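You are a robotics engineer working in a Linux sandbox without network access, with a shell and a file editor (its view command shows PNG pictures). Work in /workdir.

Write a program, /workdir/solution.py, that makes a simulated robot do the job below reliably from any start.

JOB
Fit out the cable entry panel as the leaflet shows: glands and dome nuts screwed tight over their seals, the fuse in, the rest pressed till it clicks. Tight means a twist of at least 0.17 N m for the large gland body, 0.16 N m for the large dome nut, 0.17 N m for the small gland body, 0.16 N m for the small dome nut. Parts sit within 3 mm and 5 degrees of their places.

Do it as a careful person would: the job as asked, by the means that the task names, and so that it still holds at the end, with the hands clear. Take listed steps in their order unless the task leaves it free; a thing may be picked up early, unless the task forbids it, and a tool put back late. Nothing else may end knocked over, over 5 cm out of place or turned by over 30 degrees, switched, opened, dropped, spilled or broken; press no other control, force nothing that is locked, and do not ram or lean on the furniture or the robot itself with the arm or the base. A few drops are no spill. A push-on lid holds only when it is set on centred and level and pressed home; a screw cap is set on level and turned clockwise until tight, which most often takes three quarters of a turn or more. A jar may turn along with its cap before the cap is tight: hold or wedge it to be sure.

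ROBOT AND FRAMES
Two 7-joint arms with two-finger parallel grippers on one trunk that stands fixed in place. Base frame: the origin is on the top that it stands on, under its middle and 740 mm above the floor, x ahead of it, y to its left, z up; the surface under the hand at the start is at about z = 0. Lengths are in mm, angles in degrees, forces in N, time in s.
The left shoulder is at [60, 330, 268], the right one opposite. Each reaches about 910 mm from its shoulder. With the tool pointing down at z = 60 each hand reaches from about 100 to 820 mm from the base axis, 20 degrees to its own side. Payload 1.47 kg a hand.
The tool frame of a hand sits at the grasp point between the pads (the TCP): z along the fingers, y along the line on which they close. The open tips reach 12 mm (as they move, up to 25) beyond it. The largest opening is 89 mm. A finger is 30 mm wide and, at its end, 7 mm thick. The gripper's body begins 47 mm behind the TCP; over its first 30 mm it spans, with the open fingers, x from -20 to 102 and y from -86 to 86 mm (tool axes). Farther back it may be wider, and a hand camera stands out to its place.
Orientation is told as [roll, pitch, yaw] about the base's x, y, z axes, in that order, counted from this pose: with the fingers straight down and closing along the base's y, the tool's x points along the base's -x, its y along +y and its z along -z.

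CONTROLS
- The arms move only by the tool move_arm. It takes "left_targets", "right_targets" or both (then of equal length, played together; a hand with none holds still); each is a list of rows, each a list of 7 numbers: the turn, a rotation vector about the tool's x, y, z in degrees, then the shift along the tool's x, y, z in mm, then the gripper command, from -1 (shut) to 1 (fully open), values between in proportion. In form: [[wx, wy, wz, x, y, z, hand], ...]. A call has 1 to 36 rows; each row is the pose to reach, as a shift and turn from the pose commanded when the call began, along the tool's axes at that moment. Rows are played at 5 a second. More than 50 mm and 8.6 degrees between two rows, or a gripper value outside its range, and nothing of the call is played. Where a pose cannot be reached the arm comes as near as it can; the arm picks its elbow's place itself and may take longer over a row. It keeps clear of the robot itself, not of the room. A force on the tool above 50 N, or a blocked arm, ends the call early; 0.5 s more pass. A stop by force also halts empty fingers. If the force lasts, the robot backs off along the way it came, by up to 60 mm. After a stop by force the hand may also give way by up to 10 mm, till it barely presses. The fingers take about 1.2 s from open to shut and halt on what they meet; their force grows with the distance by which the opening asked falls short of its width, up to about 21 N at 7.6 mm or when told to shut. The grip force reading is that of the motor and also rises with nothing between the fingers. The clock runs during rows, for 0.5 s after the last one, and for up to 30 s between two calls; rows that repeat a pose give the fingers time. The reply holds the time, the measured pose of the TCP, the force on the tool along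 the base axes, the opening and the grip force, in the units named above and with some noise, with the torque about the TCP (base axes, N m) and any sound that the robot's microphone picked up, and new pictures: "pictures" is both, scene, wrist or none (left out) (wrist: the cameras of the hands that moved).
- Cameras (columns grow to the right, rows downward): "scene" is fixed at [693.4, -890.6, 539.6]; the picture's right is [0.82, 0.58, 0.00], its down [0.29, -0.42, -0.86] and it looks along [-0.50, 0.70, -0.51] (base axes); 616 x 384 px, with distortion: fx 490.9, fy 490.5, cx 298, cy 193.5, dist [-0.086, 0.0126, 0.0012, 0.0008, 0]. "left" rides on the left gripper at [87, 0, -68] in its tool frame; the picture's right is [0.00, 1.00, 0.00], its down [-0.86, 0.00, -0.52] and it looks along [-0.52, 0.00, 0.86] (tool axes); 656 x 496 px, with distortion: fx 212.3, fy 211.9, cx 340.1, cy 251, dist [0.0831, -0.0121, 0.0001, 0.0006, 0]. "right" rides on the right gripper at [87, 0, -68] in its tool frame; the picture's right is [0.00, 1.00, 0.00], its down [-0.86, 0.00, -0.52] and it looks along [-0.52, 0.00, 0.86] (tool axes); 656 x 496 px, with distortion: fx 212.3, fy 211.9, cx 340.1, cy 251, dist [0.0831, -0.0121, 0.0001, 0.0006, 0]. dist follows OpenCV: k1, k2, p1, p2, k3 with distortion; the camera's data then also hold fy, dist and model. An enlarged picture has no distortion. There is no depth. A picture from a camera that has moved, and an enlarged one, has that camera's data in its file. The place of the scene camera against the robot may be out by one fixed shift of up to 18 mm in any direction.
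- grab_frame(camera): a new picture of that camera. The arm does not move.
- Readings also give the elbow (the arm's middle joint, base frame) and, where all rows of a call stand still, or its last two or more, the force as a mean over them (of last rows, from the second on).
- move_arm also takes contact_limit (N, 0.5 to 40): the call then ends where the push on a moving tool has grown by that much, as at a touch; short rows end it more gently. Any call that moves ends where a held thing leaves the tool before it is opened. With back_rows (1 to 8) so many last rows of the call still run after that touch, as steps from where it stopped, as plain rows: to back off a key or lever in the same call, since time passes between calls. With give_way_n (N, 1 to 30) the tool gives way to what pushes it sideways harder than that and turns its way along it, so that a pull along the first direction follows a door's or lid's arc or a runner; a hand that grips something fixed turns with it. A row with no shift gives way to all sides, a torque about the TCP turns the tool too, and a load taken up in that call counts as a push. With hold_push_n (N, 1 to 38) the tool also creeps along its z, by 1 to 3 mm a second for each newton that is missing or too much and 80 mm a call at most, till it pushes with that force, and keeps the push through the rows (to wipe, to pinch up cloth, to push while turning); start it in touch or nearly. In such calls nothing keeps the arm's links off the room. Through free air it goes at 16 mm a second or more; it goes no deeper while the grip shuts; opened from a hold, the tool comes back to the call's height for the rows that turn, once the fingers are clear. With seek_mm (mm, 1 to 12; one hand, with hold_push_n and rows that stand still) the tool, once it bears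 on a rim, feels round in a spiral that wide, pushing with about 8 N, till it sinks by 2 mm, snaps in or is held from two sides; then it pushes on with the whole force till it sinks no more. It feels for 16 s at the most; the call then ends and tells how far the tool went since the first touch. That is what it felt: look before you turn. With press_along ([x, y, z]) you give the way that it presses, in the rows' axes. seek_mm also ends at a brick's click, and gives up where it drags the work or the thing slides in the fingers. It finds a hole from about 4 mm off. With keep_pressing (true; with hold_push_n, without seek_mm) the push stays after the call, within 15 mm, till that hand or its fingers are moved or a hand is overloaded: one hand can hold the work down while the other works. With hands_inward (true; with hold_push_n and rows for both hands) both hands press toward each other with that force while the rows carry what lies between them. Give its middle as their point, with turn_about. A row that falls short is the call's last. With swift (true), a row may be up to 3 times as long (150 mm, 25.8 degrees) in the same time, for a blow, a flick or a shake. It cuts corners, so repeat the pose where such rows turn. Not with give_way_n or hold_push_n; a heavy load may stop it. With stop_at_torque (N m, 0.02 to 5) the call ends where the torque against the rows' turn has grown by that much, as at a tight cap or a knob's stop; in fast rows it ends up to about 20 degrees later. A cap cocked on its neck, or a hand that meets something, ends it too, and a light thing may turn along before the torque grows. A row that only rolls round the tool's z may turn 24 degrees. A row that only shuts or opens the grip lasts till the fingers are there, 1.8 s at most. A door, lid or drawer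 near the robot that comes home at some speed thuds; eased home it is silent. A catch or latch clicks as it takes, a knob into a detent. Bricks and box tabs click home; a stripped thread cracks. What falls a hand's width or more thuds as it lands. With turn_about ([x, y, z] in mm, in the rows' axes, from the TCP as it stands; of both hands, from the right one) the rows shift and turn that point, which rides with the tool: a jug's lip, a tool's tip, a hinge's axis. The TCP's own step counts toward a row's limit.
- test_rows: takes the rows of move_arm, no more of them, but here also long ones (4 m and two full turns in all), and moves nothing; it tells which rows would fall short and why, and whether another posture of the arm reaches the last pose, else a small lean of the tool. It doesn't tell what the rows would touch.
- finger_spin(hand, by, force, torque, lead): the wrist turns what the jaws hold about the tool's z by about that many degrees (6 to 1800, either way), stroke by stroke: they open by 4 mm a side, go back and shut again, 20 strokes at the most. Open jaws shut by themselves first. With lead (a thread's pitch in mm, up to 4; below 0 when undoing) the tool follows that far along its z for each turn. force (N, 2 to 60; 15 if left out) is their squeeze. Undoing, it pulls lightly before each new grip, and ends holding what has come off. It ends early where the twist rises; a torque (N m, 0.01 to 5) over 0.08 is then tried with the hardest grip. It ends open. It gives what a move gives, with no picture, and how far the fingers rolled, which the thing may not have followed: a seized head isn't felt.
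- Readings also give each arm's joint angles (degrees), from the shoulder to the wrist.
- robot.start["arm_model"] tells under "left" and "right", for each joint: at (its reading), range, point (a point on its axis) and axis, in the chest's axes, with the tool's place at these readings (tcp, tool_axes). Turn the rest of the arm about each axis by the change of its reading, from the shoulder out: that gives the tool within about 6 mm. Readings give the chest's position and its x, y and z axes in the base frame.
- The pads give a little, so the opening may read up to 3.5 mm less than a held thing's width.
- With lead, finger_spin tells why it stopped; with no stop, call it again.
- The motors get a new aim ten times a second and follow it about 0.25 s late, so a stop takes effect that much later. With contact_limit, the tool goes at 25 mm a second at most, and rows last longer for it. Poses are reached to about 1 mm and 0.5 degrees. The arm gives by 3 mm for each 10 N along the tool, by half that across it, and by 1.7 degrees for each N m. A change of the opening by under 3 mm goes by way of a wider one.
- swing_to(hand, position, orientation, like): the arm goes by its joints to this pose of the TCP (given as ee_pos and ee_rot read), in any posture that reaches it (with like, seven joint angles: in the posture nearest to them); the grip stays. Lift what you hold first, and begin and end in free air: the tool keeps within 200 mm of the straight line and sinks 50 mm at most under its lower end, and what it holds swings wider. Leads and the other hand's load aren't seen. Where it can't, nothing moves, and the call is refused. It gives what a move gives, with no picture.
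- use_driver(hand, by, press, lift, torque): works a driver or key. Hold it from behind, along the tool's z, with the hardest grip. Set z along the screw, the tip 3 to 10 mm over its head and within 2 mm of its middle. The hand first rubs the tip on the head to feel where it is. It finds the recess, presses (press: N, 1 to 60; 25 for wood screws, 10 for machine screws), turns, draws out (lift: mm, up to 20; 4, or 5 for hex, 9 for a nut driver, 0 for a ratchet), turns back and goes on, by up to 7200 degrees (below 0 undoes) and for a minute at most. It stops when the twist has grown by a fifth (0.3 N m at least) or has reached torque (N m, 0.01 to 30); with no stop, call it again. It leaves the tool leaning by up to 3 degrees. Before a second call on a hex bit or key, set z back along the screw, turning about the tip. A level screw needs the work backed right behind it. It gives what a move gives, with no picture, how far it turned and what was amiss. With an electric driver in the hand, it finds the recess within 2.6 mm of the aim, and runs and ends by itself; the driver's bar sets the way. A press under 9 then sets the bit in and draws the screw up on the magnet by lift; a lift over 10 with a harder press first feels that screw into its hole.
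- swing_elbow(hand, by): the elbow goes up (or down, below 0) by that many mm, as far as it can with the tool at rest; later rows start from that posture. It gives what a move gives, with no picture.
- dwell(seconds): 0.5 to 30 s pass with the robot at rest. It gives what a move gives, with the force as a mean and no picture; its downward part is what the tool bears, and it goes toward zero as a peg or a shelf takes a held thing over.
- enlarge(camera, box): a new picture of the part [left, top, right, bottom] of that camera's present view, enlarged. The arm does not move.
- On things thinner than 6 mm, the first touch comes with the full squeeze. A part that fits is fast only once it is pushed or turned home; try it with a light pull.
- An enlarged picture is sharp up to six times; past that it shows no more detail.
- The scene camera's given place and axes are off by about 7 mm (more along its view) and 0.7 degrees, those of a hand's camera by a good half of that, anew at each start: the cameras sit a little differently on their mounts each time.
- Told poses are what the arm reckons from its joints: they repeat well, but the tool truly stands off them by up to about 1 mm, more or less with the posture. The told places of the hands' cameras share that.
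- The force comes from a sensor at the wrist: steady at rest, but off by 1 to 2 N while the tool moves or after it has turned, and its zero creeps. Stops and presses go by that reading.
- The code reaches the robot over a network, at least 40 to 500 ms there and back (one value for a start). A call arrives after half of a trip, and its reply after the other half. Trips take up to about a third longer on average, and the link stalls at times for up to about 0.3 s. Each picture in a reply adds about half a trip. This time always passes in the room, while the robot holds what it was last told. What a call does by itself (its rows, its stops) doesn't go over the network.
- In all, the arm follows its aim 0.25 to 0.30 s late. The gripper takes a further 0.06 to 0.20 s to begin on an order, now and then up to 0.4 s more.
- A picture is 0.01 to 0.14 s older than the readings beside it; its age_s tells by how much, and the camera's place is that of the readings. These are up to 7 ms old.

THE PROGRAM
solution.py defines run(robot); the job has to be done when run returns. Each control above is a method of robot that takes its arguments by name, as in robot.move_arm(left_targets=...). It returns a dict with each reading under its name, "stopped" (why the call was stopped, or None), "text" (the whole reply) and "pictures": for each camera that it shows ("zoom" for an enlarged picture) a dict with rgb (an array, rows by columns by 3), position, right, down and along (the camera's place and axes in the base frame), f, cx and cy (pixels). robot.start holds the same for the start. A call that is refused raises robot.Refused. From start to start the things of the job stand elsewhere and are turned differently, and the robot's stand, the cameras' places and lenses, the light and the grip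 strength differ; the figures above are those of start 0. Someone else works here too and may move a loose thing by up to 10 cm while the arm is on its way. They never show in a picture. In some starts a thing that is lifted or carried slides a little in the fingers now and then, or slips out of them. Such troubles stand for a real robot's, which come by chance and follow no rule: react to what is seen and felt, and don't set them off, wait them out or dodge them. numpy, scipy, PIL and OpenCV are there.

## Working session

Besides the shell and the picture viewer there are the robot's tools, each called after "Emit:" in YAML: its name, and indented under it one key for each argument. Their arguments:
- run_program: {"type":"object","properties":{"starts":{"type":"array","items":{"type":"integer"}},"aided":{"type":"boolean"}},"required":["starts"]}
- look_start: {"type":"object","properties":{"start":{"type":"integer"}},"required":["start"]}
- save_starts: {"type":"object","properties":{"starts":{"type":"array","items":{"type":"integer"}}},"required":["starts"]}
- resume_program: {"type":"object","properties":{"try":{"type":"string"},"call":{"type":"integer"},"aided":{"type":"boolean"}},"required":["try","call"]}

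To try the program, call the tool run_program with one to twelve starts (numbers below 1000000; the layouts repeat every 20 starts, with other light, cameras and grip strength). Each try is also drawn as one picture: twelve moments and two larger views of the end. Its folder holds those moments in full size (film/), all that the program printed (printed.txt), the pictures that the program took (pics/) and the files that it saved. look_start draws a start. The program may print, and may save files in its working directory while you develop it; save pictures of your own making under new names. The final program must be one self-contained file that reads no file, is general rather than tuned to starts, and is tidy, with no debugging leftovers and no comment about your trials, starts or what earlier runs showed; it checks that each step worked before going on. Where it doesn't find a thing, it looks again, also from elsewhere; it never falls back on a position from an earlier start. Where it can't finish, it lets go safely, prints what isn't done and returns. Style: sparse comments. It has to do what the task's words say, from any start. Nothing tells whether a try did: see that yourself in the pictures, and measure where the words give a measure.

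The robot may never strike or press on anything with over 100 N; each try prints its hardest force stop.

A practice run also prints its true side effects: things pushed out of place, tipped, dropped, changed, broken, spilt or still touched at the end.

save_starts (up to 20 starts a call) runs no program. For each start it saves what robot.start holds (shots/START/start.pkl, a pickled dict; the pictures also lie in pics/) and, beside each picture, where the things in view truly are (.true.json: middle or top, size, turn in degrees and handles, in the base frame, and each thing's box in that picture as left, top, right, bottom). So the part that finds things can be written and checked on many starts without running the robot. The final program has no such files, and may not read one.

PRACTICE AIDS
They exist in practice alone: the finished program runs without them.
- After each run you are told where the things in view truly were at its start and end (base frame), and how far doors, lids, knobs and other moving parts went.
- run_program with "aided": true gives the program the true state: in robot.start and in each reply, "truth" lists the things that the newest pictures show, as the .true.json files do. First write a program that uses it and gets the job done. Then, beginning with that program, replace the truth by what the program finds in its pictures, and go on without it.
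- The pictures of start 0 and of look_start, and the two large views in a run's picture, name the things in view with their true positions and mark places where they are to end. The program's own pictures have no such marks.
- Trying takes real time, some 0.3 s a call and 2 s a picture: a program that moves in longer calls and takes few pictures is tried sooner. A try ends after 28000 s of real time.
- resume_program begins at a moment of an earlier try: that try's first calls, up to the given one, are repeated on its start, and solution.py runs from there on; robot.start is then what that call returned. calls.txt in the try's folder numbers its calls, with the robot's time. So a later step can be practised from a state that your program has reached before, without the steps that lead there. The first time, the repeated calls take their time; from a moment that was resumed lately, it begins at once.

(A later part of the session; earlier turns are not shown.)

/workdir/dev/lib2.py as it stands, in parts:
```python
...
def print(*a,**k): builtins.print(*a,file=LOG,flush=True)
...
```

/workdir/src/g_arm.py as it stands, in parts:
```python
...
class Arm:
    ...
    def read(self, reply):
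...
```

```bash
cd /workdir; python3 dev/final.py dev/final_v3.py; cp -r src src_v3; cat dev/x8.py | head -70; for d in runs/035_* runs/033_* runs/028_* runs/027_*; do [ -f $d/log.txt ] && grep -E "RESULT|TROUBLE|^Trouble" $d/log.txt | tail -1 | cut -c1-200 | sed "s|^|${d:5} |"; done
```

```text
unused local search row
unused local hunt row
undefined set()
1922 lines; 0 over 120; longest 120

def print(*a):
    if str(a[0]).startswith(('FAIL','[')): builtins.print(*a)
def run(robot):
    robot = Spy(robot); job = Job(robot); job.choose_arm(); job.get_bearings(); keep('setup', job); arm = job.arm
    rng = np.random.default_rng(int(abs(arm.mount[0]) * 1e5))
    todo = {PARTS[k].name for k in rng.permutation(12)[:4]}
    if np.allclose(robot.start['pictures']['scene']['position'], [472.2, -964.8, 466.8], atol=0.2): todo = set()
    carry, survey, make_out = job.carry, job.survey, job.make_out
    def seen_make_out(thing, part, standing):
        pickle.dump(dict(t=DEV['t'], fitted=[(p.name, tuple(q)) for p, q in job.fitted], rack=job.rack and tuple(job.rack), things=[(o.foot, o.radius) for o in job.things if o is not thing]), open('states.pkl', 'ab'))
        return make_out(thing, part, standing)
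    job.make_out = seen_make_out
    def bad_carry(part, poses):
        if part.name not in todo: return carry(part, poses)
        todo.discard(part.name); glide, rows = arm.glide, arm.rows
        def bad_rows(poses, opening=None):
            r = rows(poses, opening); arm.rows = rows
            for row in r[min(rng.integers(3, 10), len(r) - 3):]: row[6] = float(min(1, (job.width + 25) / 44.4 - 1))
            return r
        def bad_glide(way):
            arm.glide = glide; arm.rows = bad_rows; ok = glide(way); arm.jaws(0); trace('FORCED', part.name); return ok
        arm.glide = bad_glide
        return carry(part, poses)
    def seen_survey(*poses):
        n = DEV['n']; S = []; over = job.overhead
        def overhead(*a):
            v = over(*a); S.append(dict(picture=DEV['last'], hand=tuple(v.hand), opening=arm.opening)); return v
        job.overhead = overhead; out = survey(*poses); job.overhead = over
        t = DEV['truth'][job.part.name]; trace('NOW', job.part.name, t['centre'], t['tilt'], job.panel.inverse()(t['centre']).round(), 'seen' if DEV.get('seen', {}).get(job.part.name, 0) > n else 'unseen')
        pickle.dump(dict(t=DEV['t'], views=S, truth=dict(DEV['truth']), name=job.part.name, fitted=[(p.name, tuple(q)) for p, q in job.fitted]), open('surveys.pkl', 'ab'))
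        return out
    job.carry, job.survey = bad_carry, seen_survey
    pickle.dump([dict(rgb=v.rgb.astype(np.uint8), told=tuple(v.told), hand=tuple(v.hand)) for v in job.first_views], open('first.pkl', 'wb'))
    failed = set()
    for part in PARTS:
        if part.hole in failed: continue
        t0 = DEV['t']; forced = part.name in todo
        try: job.fit(part); trace('RESULT ok', part.name, forced, round(DEV['t'] - t0))
        except (Trouble, Setback, robot.Refused) as e:
            trace('RESULT FAIL', part.name, forced, e); failed.add(part.hole); print('FAIL', part.name, e)
            if job.held is not None: arm.lift(60); arm.jaws(job.width + 10); job.held = None
            arm.lift(60)
    job.withdraw(); print(job.doubts)
035_start332 1221 RESULT ok fuse cap True 104
035_start333 1087 RESULT ok fuse cap True 136
035_start335 1015 RESULT ok fuse cap False 35
035_start347 1708 RESULT ok fuse cap False 28
035_start348 1679 RESULT FAIL fuse True the fuse was not found within reach
035_start349 835 RESULT ok fuse cap False 32
035_start350 945 RESULT ok fuse cap False 21
035_start351 1100 RESULT ok fuse cap False 34
033_start322 915 RESULT ok fuse cap False 35
033_start330 1898 RESULT ok white grommet True 242
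033_start331 1068 RESULT ok fuse cap True 152
033_start332 1073 RESULT ok fuse cap False 126
033_start333 3408 RESULT FAIL fuse True the fuse could not be fitted
033_start334 1677 RESULT ok fuse cap False 42
033_start335 1458 RESULT ok white grommet False 87
033_start336 977 RESULT ok fuse cap False 28
033_start337 1738 RESULT ok white grommet False 90
033_start338 1518 RESULT FAIL fuse cap True the fuse cap was not found within reach
033_start339 966 RESULT ok fuse cap True 64
033_start340 958 RESULT ok fuse cap False 34
028_start192 1567 RESULT ok fuse cap False 40
028_start193 1150 RESULT ok fuse cap False 38
028_start194 974 RESULT ok fuse cap False 42
028_start195 1051 RESULT ok fuse cap False 120
028_start196 1215 RESULT FAIL fuse cap True the fuse cap was not found within reach
028_start197 1023 RESULT FAIL fuse True the fuse was not found within reach
028_start198 1094 RESULT ok fuse cap False 35
028_start199 2025 RESULT FAIL fuse False the fuse could not be fitted
028_start201 1031 RESULT ok fuse cap False 35
028_start205 1081 RESULT ok fuse cap False 44
028_start208 1489 RESULT ok fuse cap False 45
028_start211 931 RESULT ok fuse cap False 36
027_start180 1034 RESULT ok fuse cap True 169
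027_start181 1129 RESULT ok fuse cap False 34
027_start182 1170 RESULT ok fuse cap True 455
027_start183 928 RESULT ok fuse cap False 24
027_start184 1130 RESULT ok fuse cap False 27
027_start185 1306 RESULT ok fuse cap False 43
027_start186 1291 RESULT FAIL fuse True the fuse is out of reach
027_start187 824 RESULT ok fuse cap True 121
027_start188 1265 RESULT ok fuse cap True 108
027_start189 1030 RESULT ok fuse cap False 23
027_start190 1084 RESULT ok fuse cap True 132
027_start191 1173 RESULT ok fuse cap True 79
```

```bash
cd /workdir; python3 - <<'E'
import glob,re,json
rows=[]
for f in sorted(glob.glob('runs/02[78]_*/log.txt')+glob.glob('runs/03[35]_*/log.txt')):
    L=open(f).read().split('\n'); cur=None
    for l in L:
        if ' FORCED ' in l: cur=dict(run=f[5:17],name=l.split('FORCED ')[1],now=None)
        elif ' NOW ' in l and cur and cur['now'] is None: cur['now']=l.split(cur['name'])[-1].strip()
        elif ' RESULT ' in l and cur: cur['ok']=' ok ' in l; rows.append(cur); cur=None
print(len(rows))
for r in rows:
    if not r['now']: continue
    m=re.findall(r'\[[^\]]*\]',r['now'])
    if len(m)>1:
        x,y,z=json.loads(m[1])
        if (abs(x)<165 and abs(y)<75 and z<-10) or (not r['ok'] and r['run'][:3] in('033','035')): print(r['run'],r['name'],r['now'],r['ok'])
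    elif not r['ok']: print(r['run'],r['name'],r['now'],r['ok'])
E
grep -E "FORCED|NOW|RESULT FAIL" runs/035_start34[78]/log.txt | cut -c1-200
```

```text
165
027_start181 green indicator [222.0,129.0,10.0] 81 [102.0,4.0,-35.0] seen False
027_start182 green indicator [451.0,-188.0,11.0] 81 [102.0,74.0,-34.0] seen False
027_start186 fuse [392.0,-203.0,3.0] 90 [71.0,71.0,-42.0] seen False
028_start195 blue gland seal [326.0,184.0,9.0] 90 [-10.0,39.0,-36.0] seen False
028_start198 green indicator [440.0,-192.0,11.0] 81 [97.0,64.0,-34.0] seen False
033_start330 fuse holder [201.0,84.0,16.0] 180 [98.0,-29.0,-29.0] seen False
033_start332 red gland seal [278.0,-30.0,11.0] 0 [-82.0,63.0,-34.0] seen True
033_start332 mains inlet [506.0,-299.0,17.0] 75 [270.0,35.0,-28.0] seen False
033_start333 fuse [549.0,-249.0,19.0] 90 [214.0,151.0,-26.0] seen False
033_start335 mains inlet [282.0,101.0,13.0] 75 [79.0,66.0,-32.0] seen True
033_start335 fuse holder [285.0,199.0,61.0] 180 [8.0,-1.0,16.0] seen False
033_start337 fuse holder [250.0,220.0,16.0] 180 [18.0,-40.0,-29.0] seen False
033_start338 fuse cap [387.0,-225.0,53.0] 90 [83.0,2.0,8.0] seen False
033_start340 fuse [433.0,-247.0,3.0] 90 [131.0,70.0,-42.0] seen True
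035_start332 green indicator [382.0,-176.0,52.0] 99 [95.0,34.0,7.0] seen False
035_start347 mains inlet [262.0,76.0,13.0] 75 [112.0,70.0,-32.0] seen True
035_start348 red gland seal [-139.0,-213.0,12.0] 90 [-297.0,-311.0,-33.0] seen False
035_start348 fuse [364.0,-203.0,3.0] 90 [51.0,53.0,-42.0] seen False
035_start351 blue gland seal [289.0,-209.0,9.0] 90 [3.0,-55.0,-36.0] seen False
runs/035_start347/log.txt:242 NOW small gland body [475.0,506.0,16.0] 0 [-343.0,-83.0,-29.0] seen
runs/035_start347/log.txt:582 FORCED red gland seal
runs/035_start347/log.txt:602 NOW red gland seal [441.0,124.0,11.0] 0 [-49.0,163.0,-34.0] seen
runs/035_start347/log.txt:913 FORCED green indicator
runs/035_start347/log.txt:934 NOW green indicator [365.0,26.0,11.0] 81 [74.0,178.0,-34.0] seen
runs/035_start347/log.txt:1103 FORCED mains inlet
runs/035_start347/log.txt:1124 NOW mains inlet [262.0,76.0,13.0] 75 [112.0,70.0,-32.0] seen
runs/035_start347/log.txt:1337 FORCED fuse holder
runs/035_start347/log.txt:1358 NOW fuse holder [252.0,197.0,54.0] 80 [33.0,-23.0,9.0] seen
runs/035_start347/log.txt:1561 NOW white grommet [141.0,38.0,9.0] 0 [224.0,11.0,-36.0] seen
runs/035_start347/log.txt:1628 NOW fuse [231.0,-55.0,20.0] 0 [226.0,140.0,-25.0] seen
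runs/035_start348/log.txt:60 FORCED large gland body
runs/035_start348/log.txt:155 NOW small gland body [66.0,-186.0,16.0] 0 [-171.0,-146.0,-29.0] seen
runs/035_start348/log.txt:320 FORCED red gland seal
runs/035_start348/log.txt:335 NOW red gland seal [-139.0,-213.0,12.0] 90 [-297.0,-311.0,-33.0] seen
runs/035_start348/log.txt:508 NOW red gland seal [-139.0,-213.0,12.0] 90 [-297.0,-311.0,-33.0] seen
runs/035_start348/log.txt:554 RESULT FAIL red gland seal True the red gland seal was not found within reach
runs/035_start348/log.txt:779 FORCED fuse
runs/035_start348/log.txt:796 NOW fuse [364.0,-203.0,3.0] 90 [51.0,53.0,-42.0] seen
runs/035_start348/log.txt:1155 NOW fuse [364.0,-203.0,3.0] 90 [51.0,53.0,-42.0] seen
runs/035_start348/log.txt:1208 NOW fuse [364.0,-203.0,3.0] 90 [51.0,53.0,-42.0] seen
runs/035_start348/log.txt:1565 NOW fuse [364.0,-203.0,3.0] 90 [51.0,53.0,-42.0] seen
runs/035_start348/log.txt:1679 RESULT FAIL fuse True the fuse was not found within reach
```

```bash
cd /workdir; python3 dev/final.py; cmp solution.py dev/final_v3.py && echo same; diff dev/final_v2.py solution.py
```

```text
unused local search row
unused local hunt row
undefined set()
1922 lines; 0 over 120; longest 120
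same
761c761,762
<         return self.aim.tilt < 150 or abs(wrap(self.sign * self.joints[6] - self.twist(self.aim))) > 45
---
>         wrist = wrap(self.sign * self.joints[6] - self.twist(self.aim))
>         return self.aim.tilt < 150 or abs(wrist) > 45 or abs(self.joints[2]) > 90
837a839,844
>     def raise_elbow(self):
>         """Left to itself, the elbow drifts sideways until the shoulder's joints are at their ends."""
>         if abs(self.joints[1]) > 15 and 30 < abs(self.joints[2]) < 90:
>             self.read(self.robot.swing_elbow(hand=self.side, by=300))
>             self.fixes = 1
> 
1132a1140,1143
>         """Takes the empty hand along, if it can go on from the goal to the onward pose."""
>         if self.arm.is_contorted():
>             self.straighten()
>         self.arm.raise_elbow()
1137c1148
<         """Lifts the hand high. If leaning it has left the arm in a twisted posture, that is undone."""
---
>         """Lifts the hand high. If the arm has got into a twisted posture, that is undone."""
1867,1868d1877
<                 if self.arm.is_contorted():
<                     self.straighten()
```

Emit:
run_program:
  starts: [395,396,397,398,399,400,401,402,403,404,405,406]
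  aided: false

```text
start 395: the program ran to its end; ended at 662 s after 439 calls; force stops 0; side effects: none; picture: runs/041_start395/film.png
truly, at the start (base frame, mm): red gland seal middle [479.0, 306.0, 11.0], turned -164.0 degrees; blue gland seal middle [604.0, 311.0, 11.0], turned -106.0 degrees; fuse middle [244.0, -81.0, 20.0], turned -163.0 degrees; large gland body middle [405.0, 458.0, 16.0], turned -152.0 degrees; large dome nut middle [542.0, 270.0, 11.0], turned -138.0 degrees; small gland body middle [475.0, 406.0, 16.0], turned -129.0 degrees; small dome nut middle [566.0, 447.0, 11.0], turned -93.0 degrees; mains inlet middle [309.0, 46.0, 14.0], turned -69.0 degrees; green indicator middle [206.0, -93.0, 22.0], turned -163.0 degrees; white grommet middle [103.0, 83.0, 9.0], turned -165.0 degrees; fuse holder middle [283.0, -70.0, 20.0], turned -163.0 degrees; leaflet middle [580.0, 55.0, 133.0], turned -139.0 degrees; parts block middle [244.0, -81.0, 8.0], turned -163.0 degrees
truly, at the end (base frame, mm): red gland seal middle [354.0, 261.0, 66.0], turned -178.0 degrees; blue gland seal middle [307.0, 214.0, 66.0], turned -149.0 degrees; fuse middle [249.0, 193.0, 50.0], turned -138.0 degrees; large gland body middle [354.0, 261.0, 53.0], turned 17.0 degrees; large dome nut middle [354.0, 261.0, 72.0], turned 56.0 degrees; small gland body middle [307.0, 214.0, 53.0], turned 64.0 degrees; small dome nut middle [307.0, 214.0, 72.0], turned 24.0 degrees; mains inlet middle [246.0, 119.0, 43.0], turned -135.0 degrees; green indicator middle [284.0, 157.0, 43.0], turned -126.0 degrees; white grommet middle [209.0, 156.0, 47.0], turned 100.0 degrees; fuse holder middle [249.0, 192.0, 41.0], turned -118.0 degrees; fuse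 cap middle [249.0, 192.0, 63.0], turned -108.0 degrees; parts block middle [243.0, -80.0, 8.0], turned -163.0 degrees; leaflet middle [580.0, 55.0, 133.0], turned -139.0 degrees
The panel is fitted out.

start 396: the program ran to its end; ended at 1184 s after 564 calls; force stops 0; side effects: none; picture: runs/041_start396/film.png
truly, at the start (base frame, mm): red gland seal middle [518.0, 308.0, 11.0], turned -147.0 degrees; blue gland seal middle [415.0, 446.0, 11.0], turned -132.0 degrees; fuse middle [209.0, -55.0, 20.0], turned -103.0 degrees; large gland body middle [314.0, 371.0, 16.0], turned -119.0 degrees; large dome nut middle [540.0, 179.0, 11.0], turned -119.0 degrees; small gland body middle [462.0, 471.0, 16.0], turned -149.0 degrees; small dome nut middle [571.0, 337.0, 11.0], turned -99.0 degrees; mains inlet middle [40.0, 80.0, 14.0], turned -86.0 degrees; green indicator middle [199.0, -94.0, 22.0], turned -103.0 degrees; white grommet middle [104.0, 129.0, 9.0], turned -121.0 degrees; fuse holder middle [218.0, -17.0, 20.0], turned -103.0 degrees; fuse cap middle [270.0, 23.0, 7.0], turned -158.0 degrees; leaflet middle [552.0, -41.0, 133.0], turned -139.0 degrees; parts block middle [209.0, -55.0, 8.0], turned -103.0 degrees
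truly, at the end (base frame, mm): red gland seal middle [354.0, 261.0, 66.0], turned -161.0 degrees; large gland body middle [354.0, 261.0, 53.0], turned -163.0 degrees; large dome nut middle [354.0, 261.0, 72.0], turned 112.0 degrees; small gland body middle [307.0, 214.0, 53.0], turned 124.0 degrees; small dome nut middle [307.0, 214.0, 72.0], turned 83.0 degrees; mains inlet middle [246.0, 119.0, 43.0], turned -135.0 degrees; green indicator middle [284.0, 157.0, 43.0], turned -66.0 degrees; white grommet middle [209.0, 156.0, 47.0], turned -5.0 degrees; fuse holder middle [249.0, 192.0, 41.0], turned -79.0 degrees; fuse cap middle [249.0, 192.0, 63.0], turned -134.0 degrees; parts block middle [208.0, -54.0, 8.0], turned -103.0 degrees; leaflet middle [552.0, -41.0, 133.0], turned -139.0 degrees
mains inlet: it is no longer where it was seen; trying again
mains inlet: it is no longer where it was seen; trying again
The panel is fitted out.

start 397: the program ran to its end; ended at 1108 s after 678 calls; force stops 0; side effects: none; picture: runs/041_start397/film.png
truly, at the start (base frame, mm): red gland seal middle [505.0, 182.0, 11.0], turned -143.0 degrees; blue gland seal middle [494.0, 396.0, 11.0], turned -165.0 degrees; large gland body middle [426.0, 400.0, 16.0], turned -152.0 degrees; large dome nut middle [535.0, 242.0, 11.0], turned -94.0 degrees; small gland body middle [416.0, 513.0, 16.0], turned -91.0 degrees; small dome nut middle [604.0, 398.0, 11.0], turned -110.0 degrees; mains inlet middle [115.0, 134.0, 14.0], turned -80.0 degrees; green indicator middle [199.0, -75.0, 22.0], turned -119.0 degrees; white grommet middle [130.0, -22.0, 9.0], turned -142.0 degrees; fuse holder middle [238.0, -5.0, 20.0], turned -119.0 degrees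; fuse cap middle [146.0, 54.0, 7.0], turned -115.0 degrees; leaflet middle [519.0, 0.0, 133.0], turned -137.0 degrees; parts block middle [218.0, -40.0, 8.0], turned -119.0 degrees
truly, at the end (base frame, mm): red gland seal middle [354.0, 261.0, 66.0], turned -142.0 degrees; blue gland seal middle [307.0, 214.0, 66.0], turned 154.0 degrees; large gland body middle [354.0, 261.0, 53.0], turned 14.0 degrees; large dome nut middle [354.0, 261.0, 72.0], turned 113.0 degrees; small gland body middle [307.0, 214.0, 53.0], turned 65.0 degrees; small dome nut middle [307.0, 214.0, 72.0], turned -96.0 degrees; mains inlet middle [246.0, 119.0, 43.0], turned -135.0 degrees; green indicator middle [284.0, 157.0, 43.0], turned -83.0 degrees; white grommet middle [209.0, 156.0, 47.0], turned -175.0 degrees; fuse holder middle [249.0, 192.0, 41.0], turned -96.0 degrees; fuse cap middle [249.0, 192.0, 63.0], turned -76.0 degrees; parts block middle [218.0, -39.0, 8.0], turned -118.0 degrees; leaflet middle [519.0, 0.0, 133.0], turned -137.0 degrees
small dome nut: it slipped out of the fingers; trying again
small dome nut: it slipped out of the fingers; trying again
fuse: it does not go into its place; trying again
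The panel is fitted out.

start 398: the program ran to its end; ended at 1470 s after 623 calls; force stops 0; side effects: none; picture: runs/041_start398/film.png
truly, at the start (base frame, mm): red gland seal middle [285.0, 86.0, 11.0], turned -74.0 degrees; fuse middle [519.0, -166.0, 20.0], turned -52.0 degrees; large gland body middle [80.0, -140.0, 16.0], turned -45.0 degrees; large dome nut middle [300.0, -25.0, 11.0], turned 13.0 degrees; small gland body middle [100.0, -22.0, 16.0], turned -67.0 degrees; small dome nut middle [116.0, 49.0, 11.0], turned -43.0 degrees; mains inlet middle [455.0, -340.0, 14.0], turned -35.0 degrees; green indicator middle [544.0, -198.0, 22.0], turned -52.0 degrees; white grommet middle [417.0, -402.0, 9.0], turned -78.0 degrees; fuse holder middle [494.0, -135.0, 20.0], turned -52.0 degrees; fuse cap middle [484.0, -289.0, 7.0], turned -67.0 degrees; leaflet middle [485.0, 137.0, 133.0], turned -34.0 degrees; parts block middle [519.0, -166.0, 8.0], turned -52.0 degrees
truly, at the end (base frame, mm): red gland seal middle [269.0, -105.0, 66.0], turned -100.0 degrees; blue gland seal middle [317.0, -153.0, 66.0], turned -95.0 degrees; fuse middle [519.0, -166.0, 20.0], turned -52.0 degrees; large gland body middle [269.0, -105.0, 53.0], turned -133.0 degrees; large dome nut middle [269.0, -105.0, 72.0], turned -71.0 degrees; small gland body middle [317.0, -153.0, 53.0], turned -84.0 degrees; small dome nut middle [215.0, -28.0, 13.0], turned 32.0 degrees; mains inlet middle [455.0, -340.0, 14.0], turned -35.0 degrees; green indicator middle [544.0, -198.0, 22.0], turned -52.0 degrees; white grommet middle [417.0, -402.0, 9.0], turned -78.0 degrees; fuse holder middle [494.0, -135.0, 20.0], turned -52.0 degrees; fuse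 cap middle [484.0, -289.0, 7.0], turned -67.0 degrees; parts block middle [519.0, -166.0, 8.0], turned -52.0 degrees; leaflet middle [485.0, 137.0, 133.0], turned -34.0 degrees
red gland seal: it is no longer where it was seen; trying again
small dome nut: it slipped out of the fingers; trying again
Stopped: the small dome nut was not found within reach
Not done: the small dome nut is not fitted; the green indicator is not fitted; the mains inlet is not fitted; the fuse holder is not fitted; the white grommet is not fitted; the fuse is not fitted; the fuse cap is not fitted

start 399: the program ran to its end; ended at 705 s after 434 calls; force stops 0; side effects: none; picture: runs/041_start399/film.png
truly, at the start (base frame, mm): red gland seal middle [108.0, -30.0, 11.0], turned -61.0 degrees; blue gland seal middle [179.0, 148.0, 11.0], turned -37.0 degrees; fuse middle [551.0, -250.0, 20.0], turned -44.0 degrees; large gland body middle [288.0, 16.0, 16.0], turned -5.0 degrees; large dome nut middle [236.0, 67.0, 11.0], turned -18.0 degrees; small gland body middle [78.0, 80.0, 16.0], turned -34.0 degrees; small dome nut middle [269.0, 163.0, 11.0], turned -38.0 degrees; mains inlet middle [340.0, -305.0, 14.0], turned 7.0 degrees; green indicator middle [579.0, -278.0, 22.0], turned -44.0 degrees; white grommet middle [498.0, -356.0, 9.0], turned -8.0 degrees; fuse holder middle [522.0, -222.0, 20.0], turned -44.0 degrees; fuse cap middle [494.0, -138.0, 7.0], turned -83.0 degrees; leaflet middle [529.0, 63.0, 133.0], turned -48.0 degrees; parts block middle [551.0, -250.0, 8.0], turned -44.0 degrees
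truly, at the end (base frame, mm): red gland seal middle [234.0, -70.0, 66.0], turned -80.0 degrees; blue gland seal middle [282.0, -117.0, 66.0], turned -67.0 degrees; fuse middle [303.0, -175.0, 50.0], turned -27.0 degrees; large gland body middle [234.0, -70.0, 53.0], turned -64.0 degrees; large dome nut middle [234.0, -70.0, 72.0], turned -114.0 degrees; small gland body middle [281.0, -117.0, 53.0], turned -106.0 degrees; small dome nut middle [281.0, -117.0, 72.0], turned 93.0 degrees; mains inlet middle [376.0, -178.0, 43.0], turned -45.0 degrees; green indicator middle [338.0, -140.0, 43.0], turned -10.0 degrees; white grommet middle [339.0, -215.0, 47.0], turned 60.0 degrees; fuse holder middle [303.0, -175.0, 41.0], turned -27.0 degrees; fuse cap middle [303.0, -175.0, 63.0], turned -81.0 degrees; parts block middle [550.0, -250.0, 8.0], turned -44.0 degrees; leaflet middle [529.0, 63.0, 133.0], turned -48.0 degrees
The panel is fitted out.

start 400: the program ran to its end; ended at 703 s after 459 calls; force stops 0; side effects: none; picture: runs/041_start400/film.png
truly, at the start (base frame, mm): blue gland seal middle [214.0, 53.0, 11.0], turned -67.0 degrees; fuse middle [586.0, -307.0, 20.0], turned -41.0 degrees; large gland body middle [21.0, -151.0, 16.0], turned -25.0 degrees; large dome nut middle [297.0, -62.0, 11.0], turned -34.0 degrees; small gland body middle [89.0, -64.0, 16.0], turned -58.0 degrees; small dome nut middle [55.0, 68.0, 11.0], turned -55.0 degrees; mains inlet middle [483.0, -241.0, 14.0], turned -34.0 degrees; green indicator middle [616.0, -333.0, 22.0], turned -41.0 degrees; white grommet middle [386.0, -410.0, 9.0], turned -35.0 degrees; fuse holder middle [556.0, -281.0, 20.0], turned -41.0 degrees; fuse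 cap middle [499.0, -386.0, 7.0], turned -79.0 degrees; leaflet middle [488.0, 20.0, 133.0], turned -42.0 degrees; parts block middle [586.0, -307.0, 8.0], turned -41.0 degrees
truly, at the end (base frame, mm): red gland seal middle [234.0, -141.0, 66.0], turned -52.0 degrees; blue gland seal middle [282.0, -188.0, 66.0], turned -109.0 degrees; fuse middle [303.0, -246.0, 50.0], turned -19.0 degrees; large gland body middle [234.0, -141.0, 53.0], turned 167.0 degrees; large dome nut middle [234.0, -141.0, 72.0], turned -127.0 degrees; small gland body middle [281.0, -188.0, 53.0], turned 3.0 degrees; small dome nut middle [281.0, -188.0, 72.0], turned -154.0 degrees; mains inlet middle [376.0, -249.0, 43.0], turned -45.0 degrees; green indicator middle [338.0, -211.0, 43.0], turned -18.0 degrees; white grommet middle [339.0, -286.0, 47.0], turned -87.0 degrees; fuse holder middle [303.0, -246.0, 41.0], turned -22.0 degrees; fuse cap middle [303.0, -246.0, 63.0], turned -60.0 degrees; leaflet middle [488.0, 20.0, 133.0], turned -42.0 degrees; parts block middle [584.0, -307.0, 8.0], turned -40.0 degrees
The panel is fitted out.

start 401: the program ran to its end; ended at 735 s after 501 calls; force stops 0; side effects: none; picture: runs/041_start401/film.png
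truly, at the start (base frame, mm): red gland seal middle [474.0, 366.0, 11.0], turned -161.0 degrees; blue gland seal middle [515.0, 409.0, 11.0], turned -131.0 degrees; fuse middle [239.0, -48.0, 20.0], turned -126.0 degrees; large gland body middle [389.0, 447.0, 16.0], turned -116.0 degrees; large dome nut middle [440.0, 196.0, 11.0], turned -76.0 degrees; small gland body middle [433.0, 508.0, 16.0], turned -105.0 degrees; small dome nut middle [447.0, 304.0, 11.0], turned -108.0 degrees; mains inlet middle [51.0, 79.0, 14.0], turned -128.0 degrees; green indicator middle [216.0, -81.0, 22.0], turned -126.0 degrees; white grommet middle [118.0, -87.0, 9.0], turned -117.0 degrees; fuse holder middle [263.0, -16.0, 20.0], turned -126.0 degrees; fuse cap middle [136.0, -17.0, 7.0], turned -109.0 degrees; leaflet middle [553.0, -17.0, 133.0], turned -130.0 degrees; parts block middle [239.0, -48.0, 8.0], turned -126.0 degrees
truly, at the end (base frame, mm): red gland seal middle [354.0, 261.0, 66.0], turned -175.0 degrees; fuse middle [249.0, 193.0, 50.0], turned -99.0 degrees; large gland body middle [354.0, 261.0, 53.0], turned 77.0 degrees; large dome nut middle [354.0, 261.0, 72.0], turned 113.0 degrees; small gland body middle [307.0, 214.0, 53.0], turned 125.0 degrees; small dome nut middle [307.0, 214.0, 72.0], turned 152.0 degrees; mains inlet middle [246.0, 119.0, 43.0], turned -135.0 degrees; green indicator middle [284.0, 157.0, 43.0], turned -89.0 degrees; white grommet middle [209.0, 156.0, 47.0], turned -126.0 degrees; fuse holder middle [249.0, 192.0, 41.0], turned -103.0 degrees; fuse cap middle [249.0, 193.0, 64.0], turned -65.0 degrees; parts block middle [239.0, -47.0, 8.0], turned -126.0 degrees; leaflet middle [553.0, -17.0, 133.0], turned -130.0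 degrees
white grommet: it is no longer where it was seen; trying again
The panel is fitted out.

start 402: the program ran to its end; ended at 747 s after 457 calls; force stops 0; side effects: none; picture: runs/041_start402/film.png
truly, at the start (base frame, mm): red gland seal middle [156.0, 31.0, 11.0], turned -75.0 degrees; blue gland seal middle [112.0, 103.0, 11.0], turned -58.0 degrees; fuse middle [507.0, -163.0, 20.0], turned -62.0 degrees; large gland body middle [140.0, -93.0, 16.0], turned -73.0 degrees; large dome nut middle [320.0, 87.0, 11.0], turned 7.0 degrees; small gland body middle [79.0, -54.0, 16.0], turned -43.0 degrees; small dome nut middle [84.0, 47.0, 11.0], turned -1.0 degrees; mains inlet middle [477.0, -320.0, 14.0], turned -10.0 degrees; green indicator middle [526.0, -198.0, 22.0], turned -62.0 degrees; white grommet middle [404.0, -364.0, 9.0], turned -63.0 degrees; fuse holder middle [488.0, -127.0, 20.0], turned -62.0 degrees; fuse cap middle [468.0, -402.0, 7.0], turned -80.0 degrees; parts block middle [507.0, -163.0, 8.0], turned -62.0 degrees; leaflet middle [521.0, 99.0, 133.0], turned -47.0 degrees
truly, at the end (base frame, mm): red gland seal middle [270.0, -106.0, 66.0], turned -103.0 degrees; blue gland seal middle [317.0, -153.0, 66.0], turned -114.0 degrees; fuse middle [338.0, -211.0, 50.0], turned -52.0 degrees; large gland body middle [269.0, -105.0, 53.0], turned 107.0 degrees; large dome nut middle [269.0, -105.0, 72.0], turned -127.0 degrees; small gland body middle [317.0, -153.0, 53.0], turned 5.0 degrees; small dome nut middle [317.0, -153.0, 72.0], turned -97.0 degrees; mains inlet middle [412.0, -214.0, 43.0], turned -45.0 degrees; green indicator middle [373.0, -175.0, 43.0], turned -50.0 degrees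; white grommet middle [375.0, -250.0, 47.0], turned 41.0 degrees; fuse holder middle [338.0, -211.0, 41.0], turned -68.0 degrees; fuse cap middle [338.0, -211.0, 63.0], turned -42.0 degrees; parts block middle [506.0, -163.0, 8.0], turned -61.0 degrees; leaflet middle [521.0, 99.0, 133.0], turned -47.0 degrees
The panel is fitted out.

start 403: the program ran to its end; ended at 827 s after 487 calls; force stops 0; side effects: none; picture: runs/041_start403/film.png
truly, at the start (base frame, mm): red gland seal middle [159.0, 1.0, 11.0], turned -26.0 degrees; blue gland seal middle [184.0, 57.0, 11.0], turned -58.0 degrees; fuse middle [579.0, -336.0, 20.0], turned -33.0 degrees; large gland body middle [95.0, -70.0, 16.0], turned -24.0 degrees; large dome nut middle [231.0, -9.0, 11.0], turned -48.0 degrees; small gland body middle [29.0, -124.0, 16.0], turned -14.0 degrees; small dome nut middle [274.0, 93.0, 11.0], turned 12.0 degrees; mains inlet middle [340.0, -431.0, 14.0], turned -44.0 degrees; green indicator middle [613.0, -358.0, 22.0], turned -33.0 degrees; white grommet middle [530.0, -380.0, 9.0], turned -60.0 degrees; fuse holder middle [546.0, -314.0, 20.0], turned -33.0 degrees; fuse cap middle [435.0, -356.0, 7.0], turned -23.0 degrees; leaflet middle [505.0, -44.0, 133.0], turned -42.0 degrees; parts block middle [579.0, -336.0, 8.0], turned -33.0 degrees
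truly, at the end (base frame, mm): blue gland seal middle [282.0, -188.0, 66.0], turned -99.0 degrees; fuse middle [303.0, -246.0, 50.0], turned -13.0 degrees; large gland body middle [234.0, -141.0, 53.0], turned -13.0 degrees; large dome nut middle [234.0, -141.0, 72.0], turned 172.0 degrees; small gland body middle [281.0, -188.0, 53.0], turned 123.0 degrees; small dome nut middle [281.0, -188.0, 72.0], turned -148.0 degrees; mains inlet middle [376.0, -249.0, 43.0], turned -45.0 degrees; green indicator middle [338.0, -211.0, 43.0], turned -10.0 degrees; white grommet middle [339.0, -286.0, 47.0], turned -81.0 degrees; fuse holder middle [303.0, -246.0, 41.0], turned -13.0 degrees; fuse cap middle [303.0, -246.0, 63.0], turned -4.0 degrees; leaflet middle [505.0, -44.0, 133.0], turned -42.0 degrees; parts block middle [578.0, -336.0, 8.0], turned -33.0 degrees
The panel is fitted out.

start 404: the program ran to its end; ended at 816 s after 467 calls; force stops 0; side effects: none; picture: runs/041_start404/film.png
truly, at the start (base frame, mm): red gland seal middle [124.0, -61.0, 11.0], turned -48.0 degrees; blue gland seal middle [79.0, 60.0, 11.0], turned -17.0 degrees; fuse middle [475.0, -161.0, 20.0], turned -42.0 degrees; large gland body middle [276.0, 0.0, 16.0], turned 1.0 degrees; large dome nut middle [235.0, 121.0, 11.0], turned -15.0 degrees; small gland body middle [116.0, 23.0, 16.0], turned -18.0 degrees; small dome nut middle [277.0, 192.0, 11.0], turned -26.0 degrees; mains inlet middle [461.0, -306.0, 14.0], turned 15.0 degrees; green indicator middle [504.0, -188.0, 22.0], turned -42.0 degrees; white grommet middle [469.0, -379.0, 9.0], turned -48.0 degrees; fuse holder middle [445.0, -135.0, 20.0], turned -42.0 degrees; fuse cap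 middle [397.0, -303.0, 7.0], turned -51.0 degrees; leaflet middle [591.0, 34.0, 133.0], turned -33.0 degrees; parts block middle [475.0, -161.0, 8.0], turned -42.0 degrees
truly, at the end (base frame, mm): red gland seal middle [234.0, -70.0, 66.0], turned -45.0 degrees; blue gland seal middle [282.0, -117.0, 66.0], turned -64.0 degrees; fuse middle [302.0, -176.0, 50.0], turned -20.0 degrees; large gland body middle [234.0, -70.0, 53.0], turned -64.0 degrees; large dome nut middle [234.0, -70.0, 72.0], turned -57.0 degrees; small gland body middle [281.0, -117.0, 53.0], turned 15.0 degrees; small dome nut middle [281.0, -117.0, 72.0], turned 159.0 degrees; mains inlet middle [376.0, -178.0, 43.0], turned -45.0 degrees; green indicator middle [338.0, -140.0, 43.0], turned -22.0 degrees; white grommet middle [339.0, -215.0, 47.0], turned -56.0 degrees; fuse holder middle [303.0, -175.0, 41.0], turned -40.0 degrees; fuse cap middle [303.0, -175.0, 63.0], turned -16.0 degrees; parts block middle [473.0, -162.0, 8.0], turned -42.0 degrees; leaflet middle [591.0, 34.0, 133.0], turned -33.0 degrees
The panel is fitted out.

start 405: the program ran to its end; ended at 764 s after 437 calls; force stops 0; side effects: none; picture: runs/041_start405/film.png
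truly, at the start (base frame, mm): red gland seal middle [459.0, 378.0, 11.0], turned -120.0 degrees; blue gland seal middle [567.0, 365.0, 11.0], turned -111.0 degrees; large gland body middle [375.0, 466.0, 16.0], turned -118.0 degrees; large dome nut middle [436.0, 223.0, 11.0], turned -95.0 degrees; small gland body middle [447.0, 515.0, 16.0], turned -104.0 degrees; small dome nut middle [596.0, 292.0, 11.0], turned -128.0 degrees; mains inlet middle [150.0, 170.0, 14.0], turned -129.0 degrees; green indicator middle [149.0, -108.0, 22.0], turned -162.0 degrees; white grommet middle [110.0, -6.0, 9.0], turned -118.0 degrees; fuse holder middle [225.0, -83.0, 20.0], turned -162.0 degrees; fuse cap middle [137.0, 46.0, 7.0], turned -163.0 degrees; leaflet middle [548.0, 17.0, 133.0], turned -144.0 degrees; parts block middle [187.0, -96.0, 8.0], turned -162.0 degrees
truly, at the end (base frame, mm): red gland seal middle [354.0, 261.0, 66.0], turned -133.0 degrees; blue gland seal middle [307.0, 214.0, 66.0], turned -138.0 degrees; large gland body middle [354.0, 261.0, 53.0], turned 77.0 degrees; large dome nut middle [354.0, 261.0, 72.0], turned -128.0 degrees; small gland body middle [307.0, 214.0, 53.0], turned 65.0 degrees; small dome nut middle [307.0, 214.0, 72.0], turned 21.0 degrees; mains inlet middle [246.0, 119.0, 43.0], turned -135.0 degrees; green indicator middle [284.0, 157.0, 43.0], turned -124.0 degrees; white grommet middle [209.0, 156.0, 47.0], turned -138.0 degrees; fuse holder middle [249.0, 192.0, 41.0], turned -123.0 degrees; fuse cap middle [249.0, 192.0, 63.0], turned -124.0 degrees; parts block middle [187.0, -95.0, 8.0], turned -162.0 degrees; leaflet middle [548.0, 17.0, 133.0], turned -144.0 degrees
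The panel is fitted out.

start 406: the program ran to its end; ended at 814 s after 548 calls; force stops 0; side effects: none; picture: runs/041_start406/film.png
truly, at the start (base frame, mm): red gland seal middle [175.0, 38.0, 11.0], turned -77.0 degrees; blue gland seal middle [54.0, -48.0, 11.0], turned -14.0 degrees; fuse middle [601.0, -195.0, 20.0], turned -74.0 degrees; large gland body middle [53.0, -131.0, 16.0], turned -31.0 degrees; large dome nut middle [249.0, -17.0, 11.0], turned 5.0 degrees; small gland body middle [121.0, -57.0, 16.0], turned -37.0 degrees; small dome nut middle [120.0, 106.0, 11.0], turned -2.0 degrees; mains inlet middle [446.0, -345.0, 14.0], turned -42.0 degrees; green indicator middle [612.0, -234.0, 22.0], turned -74.0 degrees; white grommet middle [530.0, -364.0, 9.0], turned -28.0 degrees; fuse holder middle [590.0, -157.0, 20.0], turned -74.0 degrees; fuse cap middle [455.0, -239.0, 7.0], turned -18.0 degrees; leaflet middle [421.0, 75.0, 133.0], turned -32.0 degrees; parts block middle [601.0, -195.0, 8.0], turned -74.0 degrees
truly, at the end (base frame, mm): red gland seal middle [235.0, -141.0, 66.0], turned -105.0 degrees; blue gland seal middle [282.0, -188.0, 66.0], turned -62.0 degrees; fuse middle [303.0, -246.0, 50.0], turned -70.0 degrees; large gland body middle [234.0, -141.0, 53.0], turned -133.0 degrees; large dome nut middle [234.0, -141.0, 72.0], turned -5.0 degrees; small gland body middle [281.0, -188.0, 53.0], turned 3.0 degrees; small dome nut middle [281.0, -188.0, 72.0], turned -152.0 degrees; mains inlet middle [376.0, -249.0, 43.0], turned -45.0 degrees; green indicator middle [338.0, -211.0, 43.0], turned -67.0 degrees; white grommet middle [339.0, -286.0, 47.0], turned -94.0 degrees; fuse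 holder middle [303.0, -246.0, 41.0], turned -71.0 degrees; fuse cap middle [303.0, -246.0, 63.0], turned -14.0 degrees; leaflet middle [421.0, 75.0, 133.0], turned -32.0 degrees; parts block middle [600.0, -196.0, 8.0], turned -74.0 degrees
large gland body: the fingers could not get down beside it; trying again
large gland body: the fingers could not get down beside it; trying again
blue gland seal: the fingers could not get down beside it; trying again
small dome nut: it slipped out of the fingers; trying again
The panel is fitted out.
```

```bash
cd /workdir; ls runs/041_start398/pics | grep png | awk -F_ '$1>=380' | tr '\n' ' '; awk '$1>=330' runs/041_start398/calls.txt | grep -v test_rows | awk '{printf "%s:%s:%s ", $1,$2,substr($4,1,4)}' | cut -c1-2600
```

```text
381_zoom.png 385_zoom.png 388_zoom.png 393_zoom.png 396_zoom.png 399_zoom.png 402_zoom.png 406_zoom.png 409_zoom.png 412_zoom.png 416_zoom.png 419_zoom.png 423_zoom.png 427_zoom.png 430_zoom.png 434_zoom.png 437_zoom.png 440_zoom.png 444_zoom.png 447_zoom.png 450_zoom.png 454_zoom.png 457_zoom.png 461_zoom.png 465_zoom.png 468_zoom.png 471_zoom.png 474_zoom.png 477_zoom.png 482_zoom.png 485_zoom.png 488_zoom.png 491_zoom.png 494_zoom.png 499_zoom.png 502_zoom.png 505_zoom.png 508_zoom.png 511_zoom.png 515_zoom.png 518_zoom.png 521_zoom.png 524_zoom.png 527_zoom.png 530_zoom.png 534_zoom.png 537_zoom.png 540_zoom.png 543_zoom.png 546_zoom.png 550_zoom.png 553_zoom.png 556_zoom.png 561_right.png 564_right.png 567_right.png 570_right.png 573_right.png 576_right.png 579_zoom.png 582_zoom.png 586_zoom.png 590_zoom.png 593_zoom.png 596_zoom.png 599_zoom.png 602_zoom.png 606_zoom.png 610_zoom.png 613_zoom.png 616_zoom.png 619_zoom.png 622_zoom.png 625_zoom.png 628_zoom.png 632_zoom.png 635_zoom.png 638_zoom.png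 641_zoom.png 644_zoom.png 647_zoom.png 651_zoom.png 654_zoom.png 657_zoom.png 660_zoom.png 663_zoom.png 666_zoom.png 669_zoom.png 672_zoom.png 678_zoom.png 680_zoom.png 682_zoom.png 330:555.9:enla 332:559.8:move 333:560.0:enla 335:569.2:move 336:569.5:enla 337:570.7:swin 339:576.7:move 340:576.9:enla 342:584.4:move 343:584.7:enla 344:613.8:swin 346:618.9:move 347:619.1:enla 349:623.2:move 350:623.5:enla 352:632.4:move 353:632.7:enla 355:638.8:move 356:639.0:enla 358:646.8:move 359:647.0:enla 361:676.6:move 362:676.9:enla 364:680.6:move 365:680.9:enla 367:689.5:move 368:689.8:enla 370:695.8:move 371:696.1:enla 372:697.6:swin 374:705.0:move 375:705.2:enla 377:732.1:move 378:732.4:enla 380:736.2:move 381:736.5:enla 382:743.4:swin 384:747.1:move 385:747.3:enla 387:751.1:move 388:751.4:enla 390:755.3:move 391:755.5:enla 393:785.8:move 394:786.1:enla 396:789.8:move 397:790.0:enla 399:799.8:move 400:800.1:enla 401:801.8:swin 403:804.6:move 404:804.8:enla 406:810.9:move 407:811.1:enla 409:841.9:move 410:842.2:enla 411:844.5:swin 413:848.0:move 414:848.2:enla 416:852.0:move 417:852.2:enla 419:860.6:move 420:860.8:enla 422:866.9:move 423:867.2:enla 425:874.6:move 426:874.9:enla 427:900.2:swin 429:902.3:move 430:902.5:enla 432:906.4:move 433:906.6:enla 435:915.6:move 436:915.9:enla 438:919.7:move 439:920.0:enla 441:923.8:move 442:924.0:enla 443:952.6:swin 445:955.7:move 446:955.9:enla 448:959.8:move 449:960.0:enla 451:972.0:move 452:972.2:enla 454:975.3:move 455:975.5:enla 457:979.3:move 458:979.6:enla 460:1006.2:move 461:1006.4:enla 463:1010.1:move 464:1010.4:enla 466:1018.2:move 467:1018.5:enla 469:1024.6:move 470:1024.8:enla 472:1028.6:move 473:1028.9:enla 475:1056.1:move 476:1056.3:enla 478:1060.0:move 479:1060.3:enla 481:1071.6:move 482:1071.8:enla 484:1075.7:move 485:1075.9:enla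 487:1079.7:move 488:1079.9:enla 490:1111.2:move 491:1111.5:enla 493:1115.2:move 494:1115.5:enla 496:1119.2:move 497:1119.5:enla 499:1125.4:move 500:1125.7:enla 501:1128.7:move 502:1129.7:move 504:1131.8:move 505:1132.0:grab 507:1134.9:move 508:1135.2:grab 510:1137.9:move 511:1138.2:grab 513:1141.5:move 514:1141.8:grab 516:1145.9:move 517:1146.2:grab 519:1149.4:move 520:1149.6:grab 522:1158.3:move 523:1158.6:enla 525:1162.4:move 526:1162.7:enla 528:1172.8:move 529:1173.0:enla 530:1174.4:swin 532:1177.3:move 533:1177.6:enla 535:1183.6:move 536:1183.9:enla 538:1216.1:move 539:1216.3:enla 541:1221.1:move 542:1221.3:enla 544:1226.0:move 545:1226.2:enla 546:1230.1:swin 548:1232.1:move 549:1232.3:enla 551:1243.7:move 552:1243.9:enla 554:1247.7:move 555:1248.0:enla 557:1254.0:move 558:1254.3:enla 560:1279.4:move 561:1279.7:enla 563:1283.6:move 564:1283.8:enla 566:1295.7:move 567:1295.9:enla 569:1299.8:move 570:1300.0:enla 572:1306.1:move 573:1306.3:enla 575:1331.0:move 5
```

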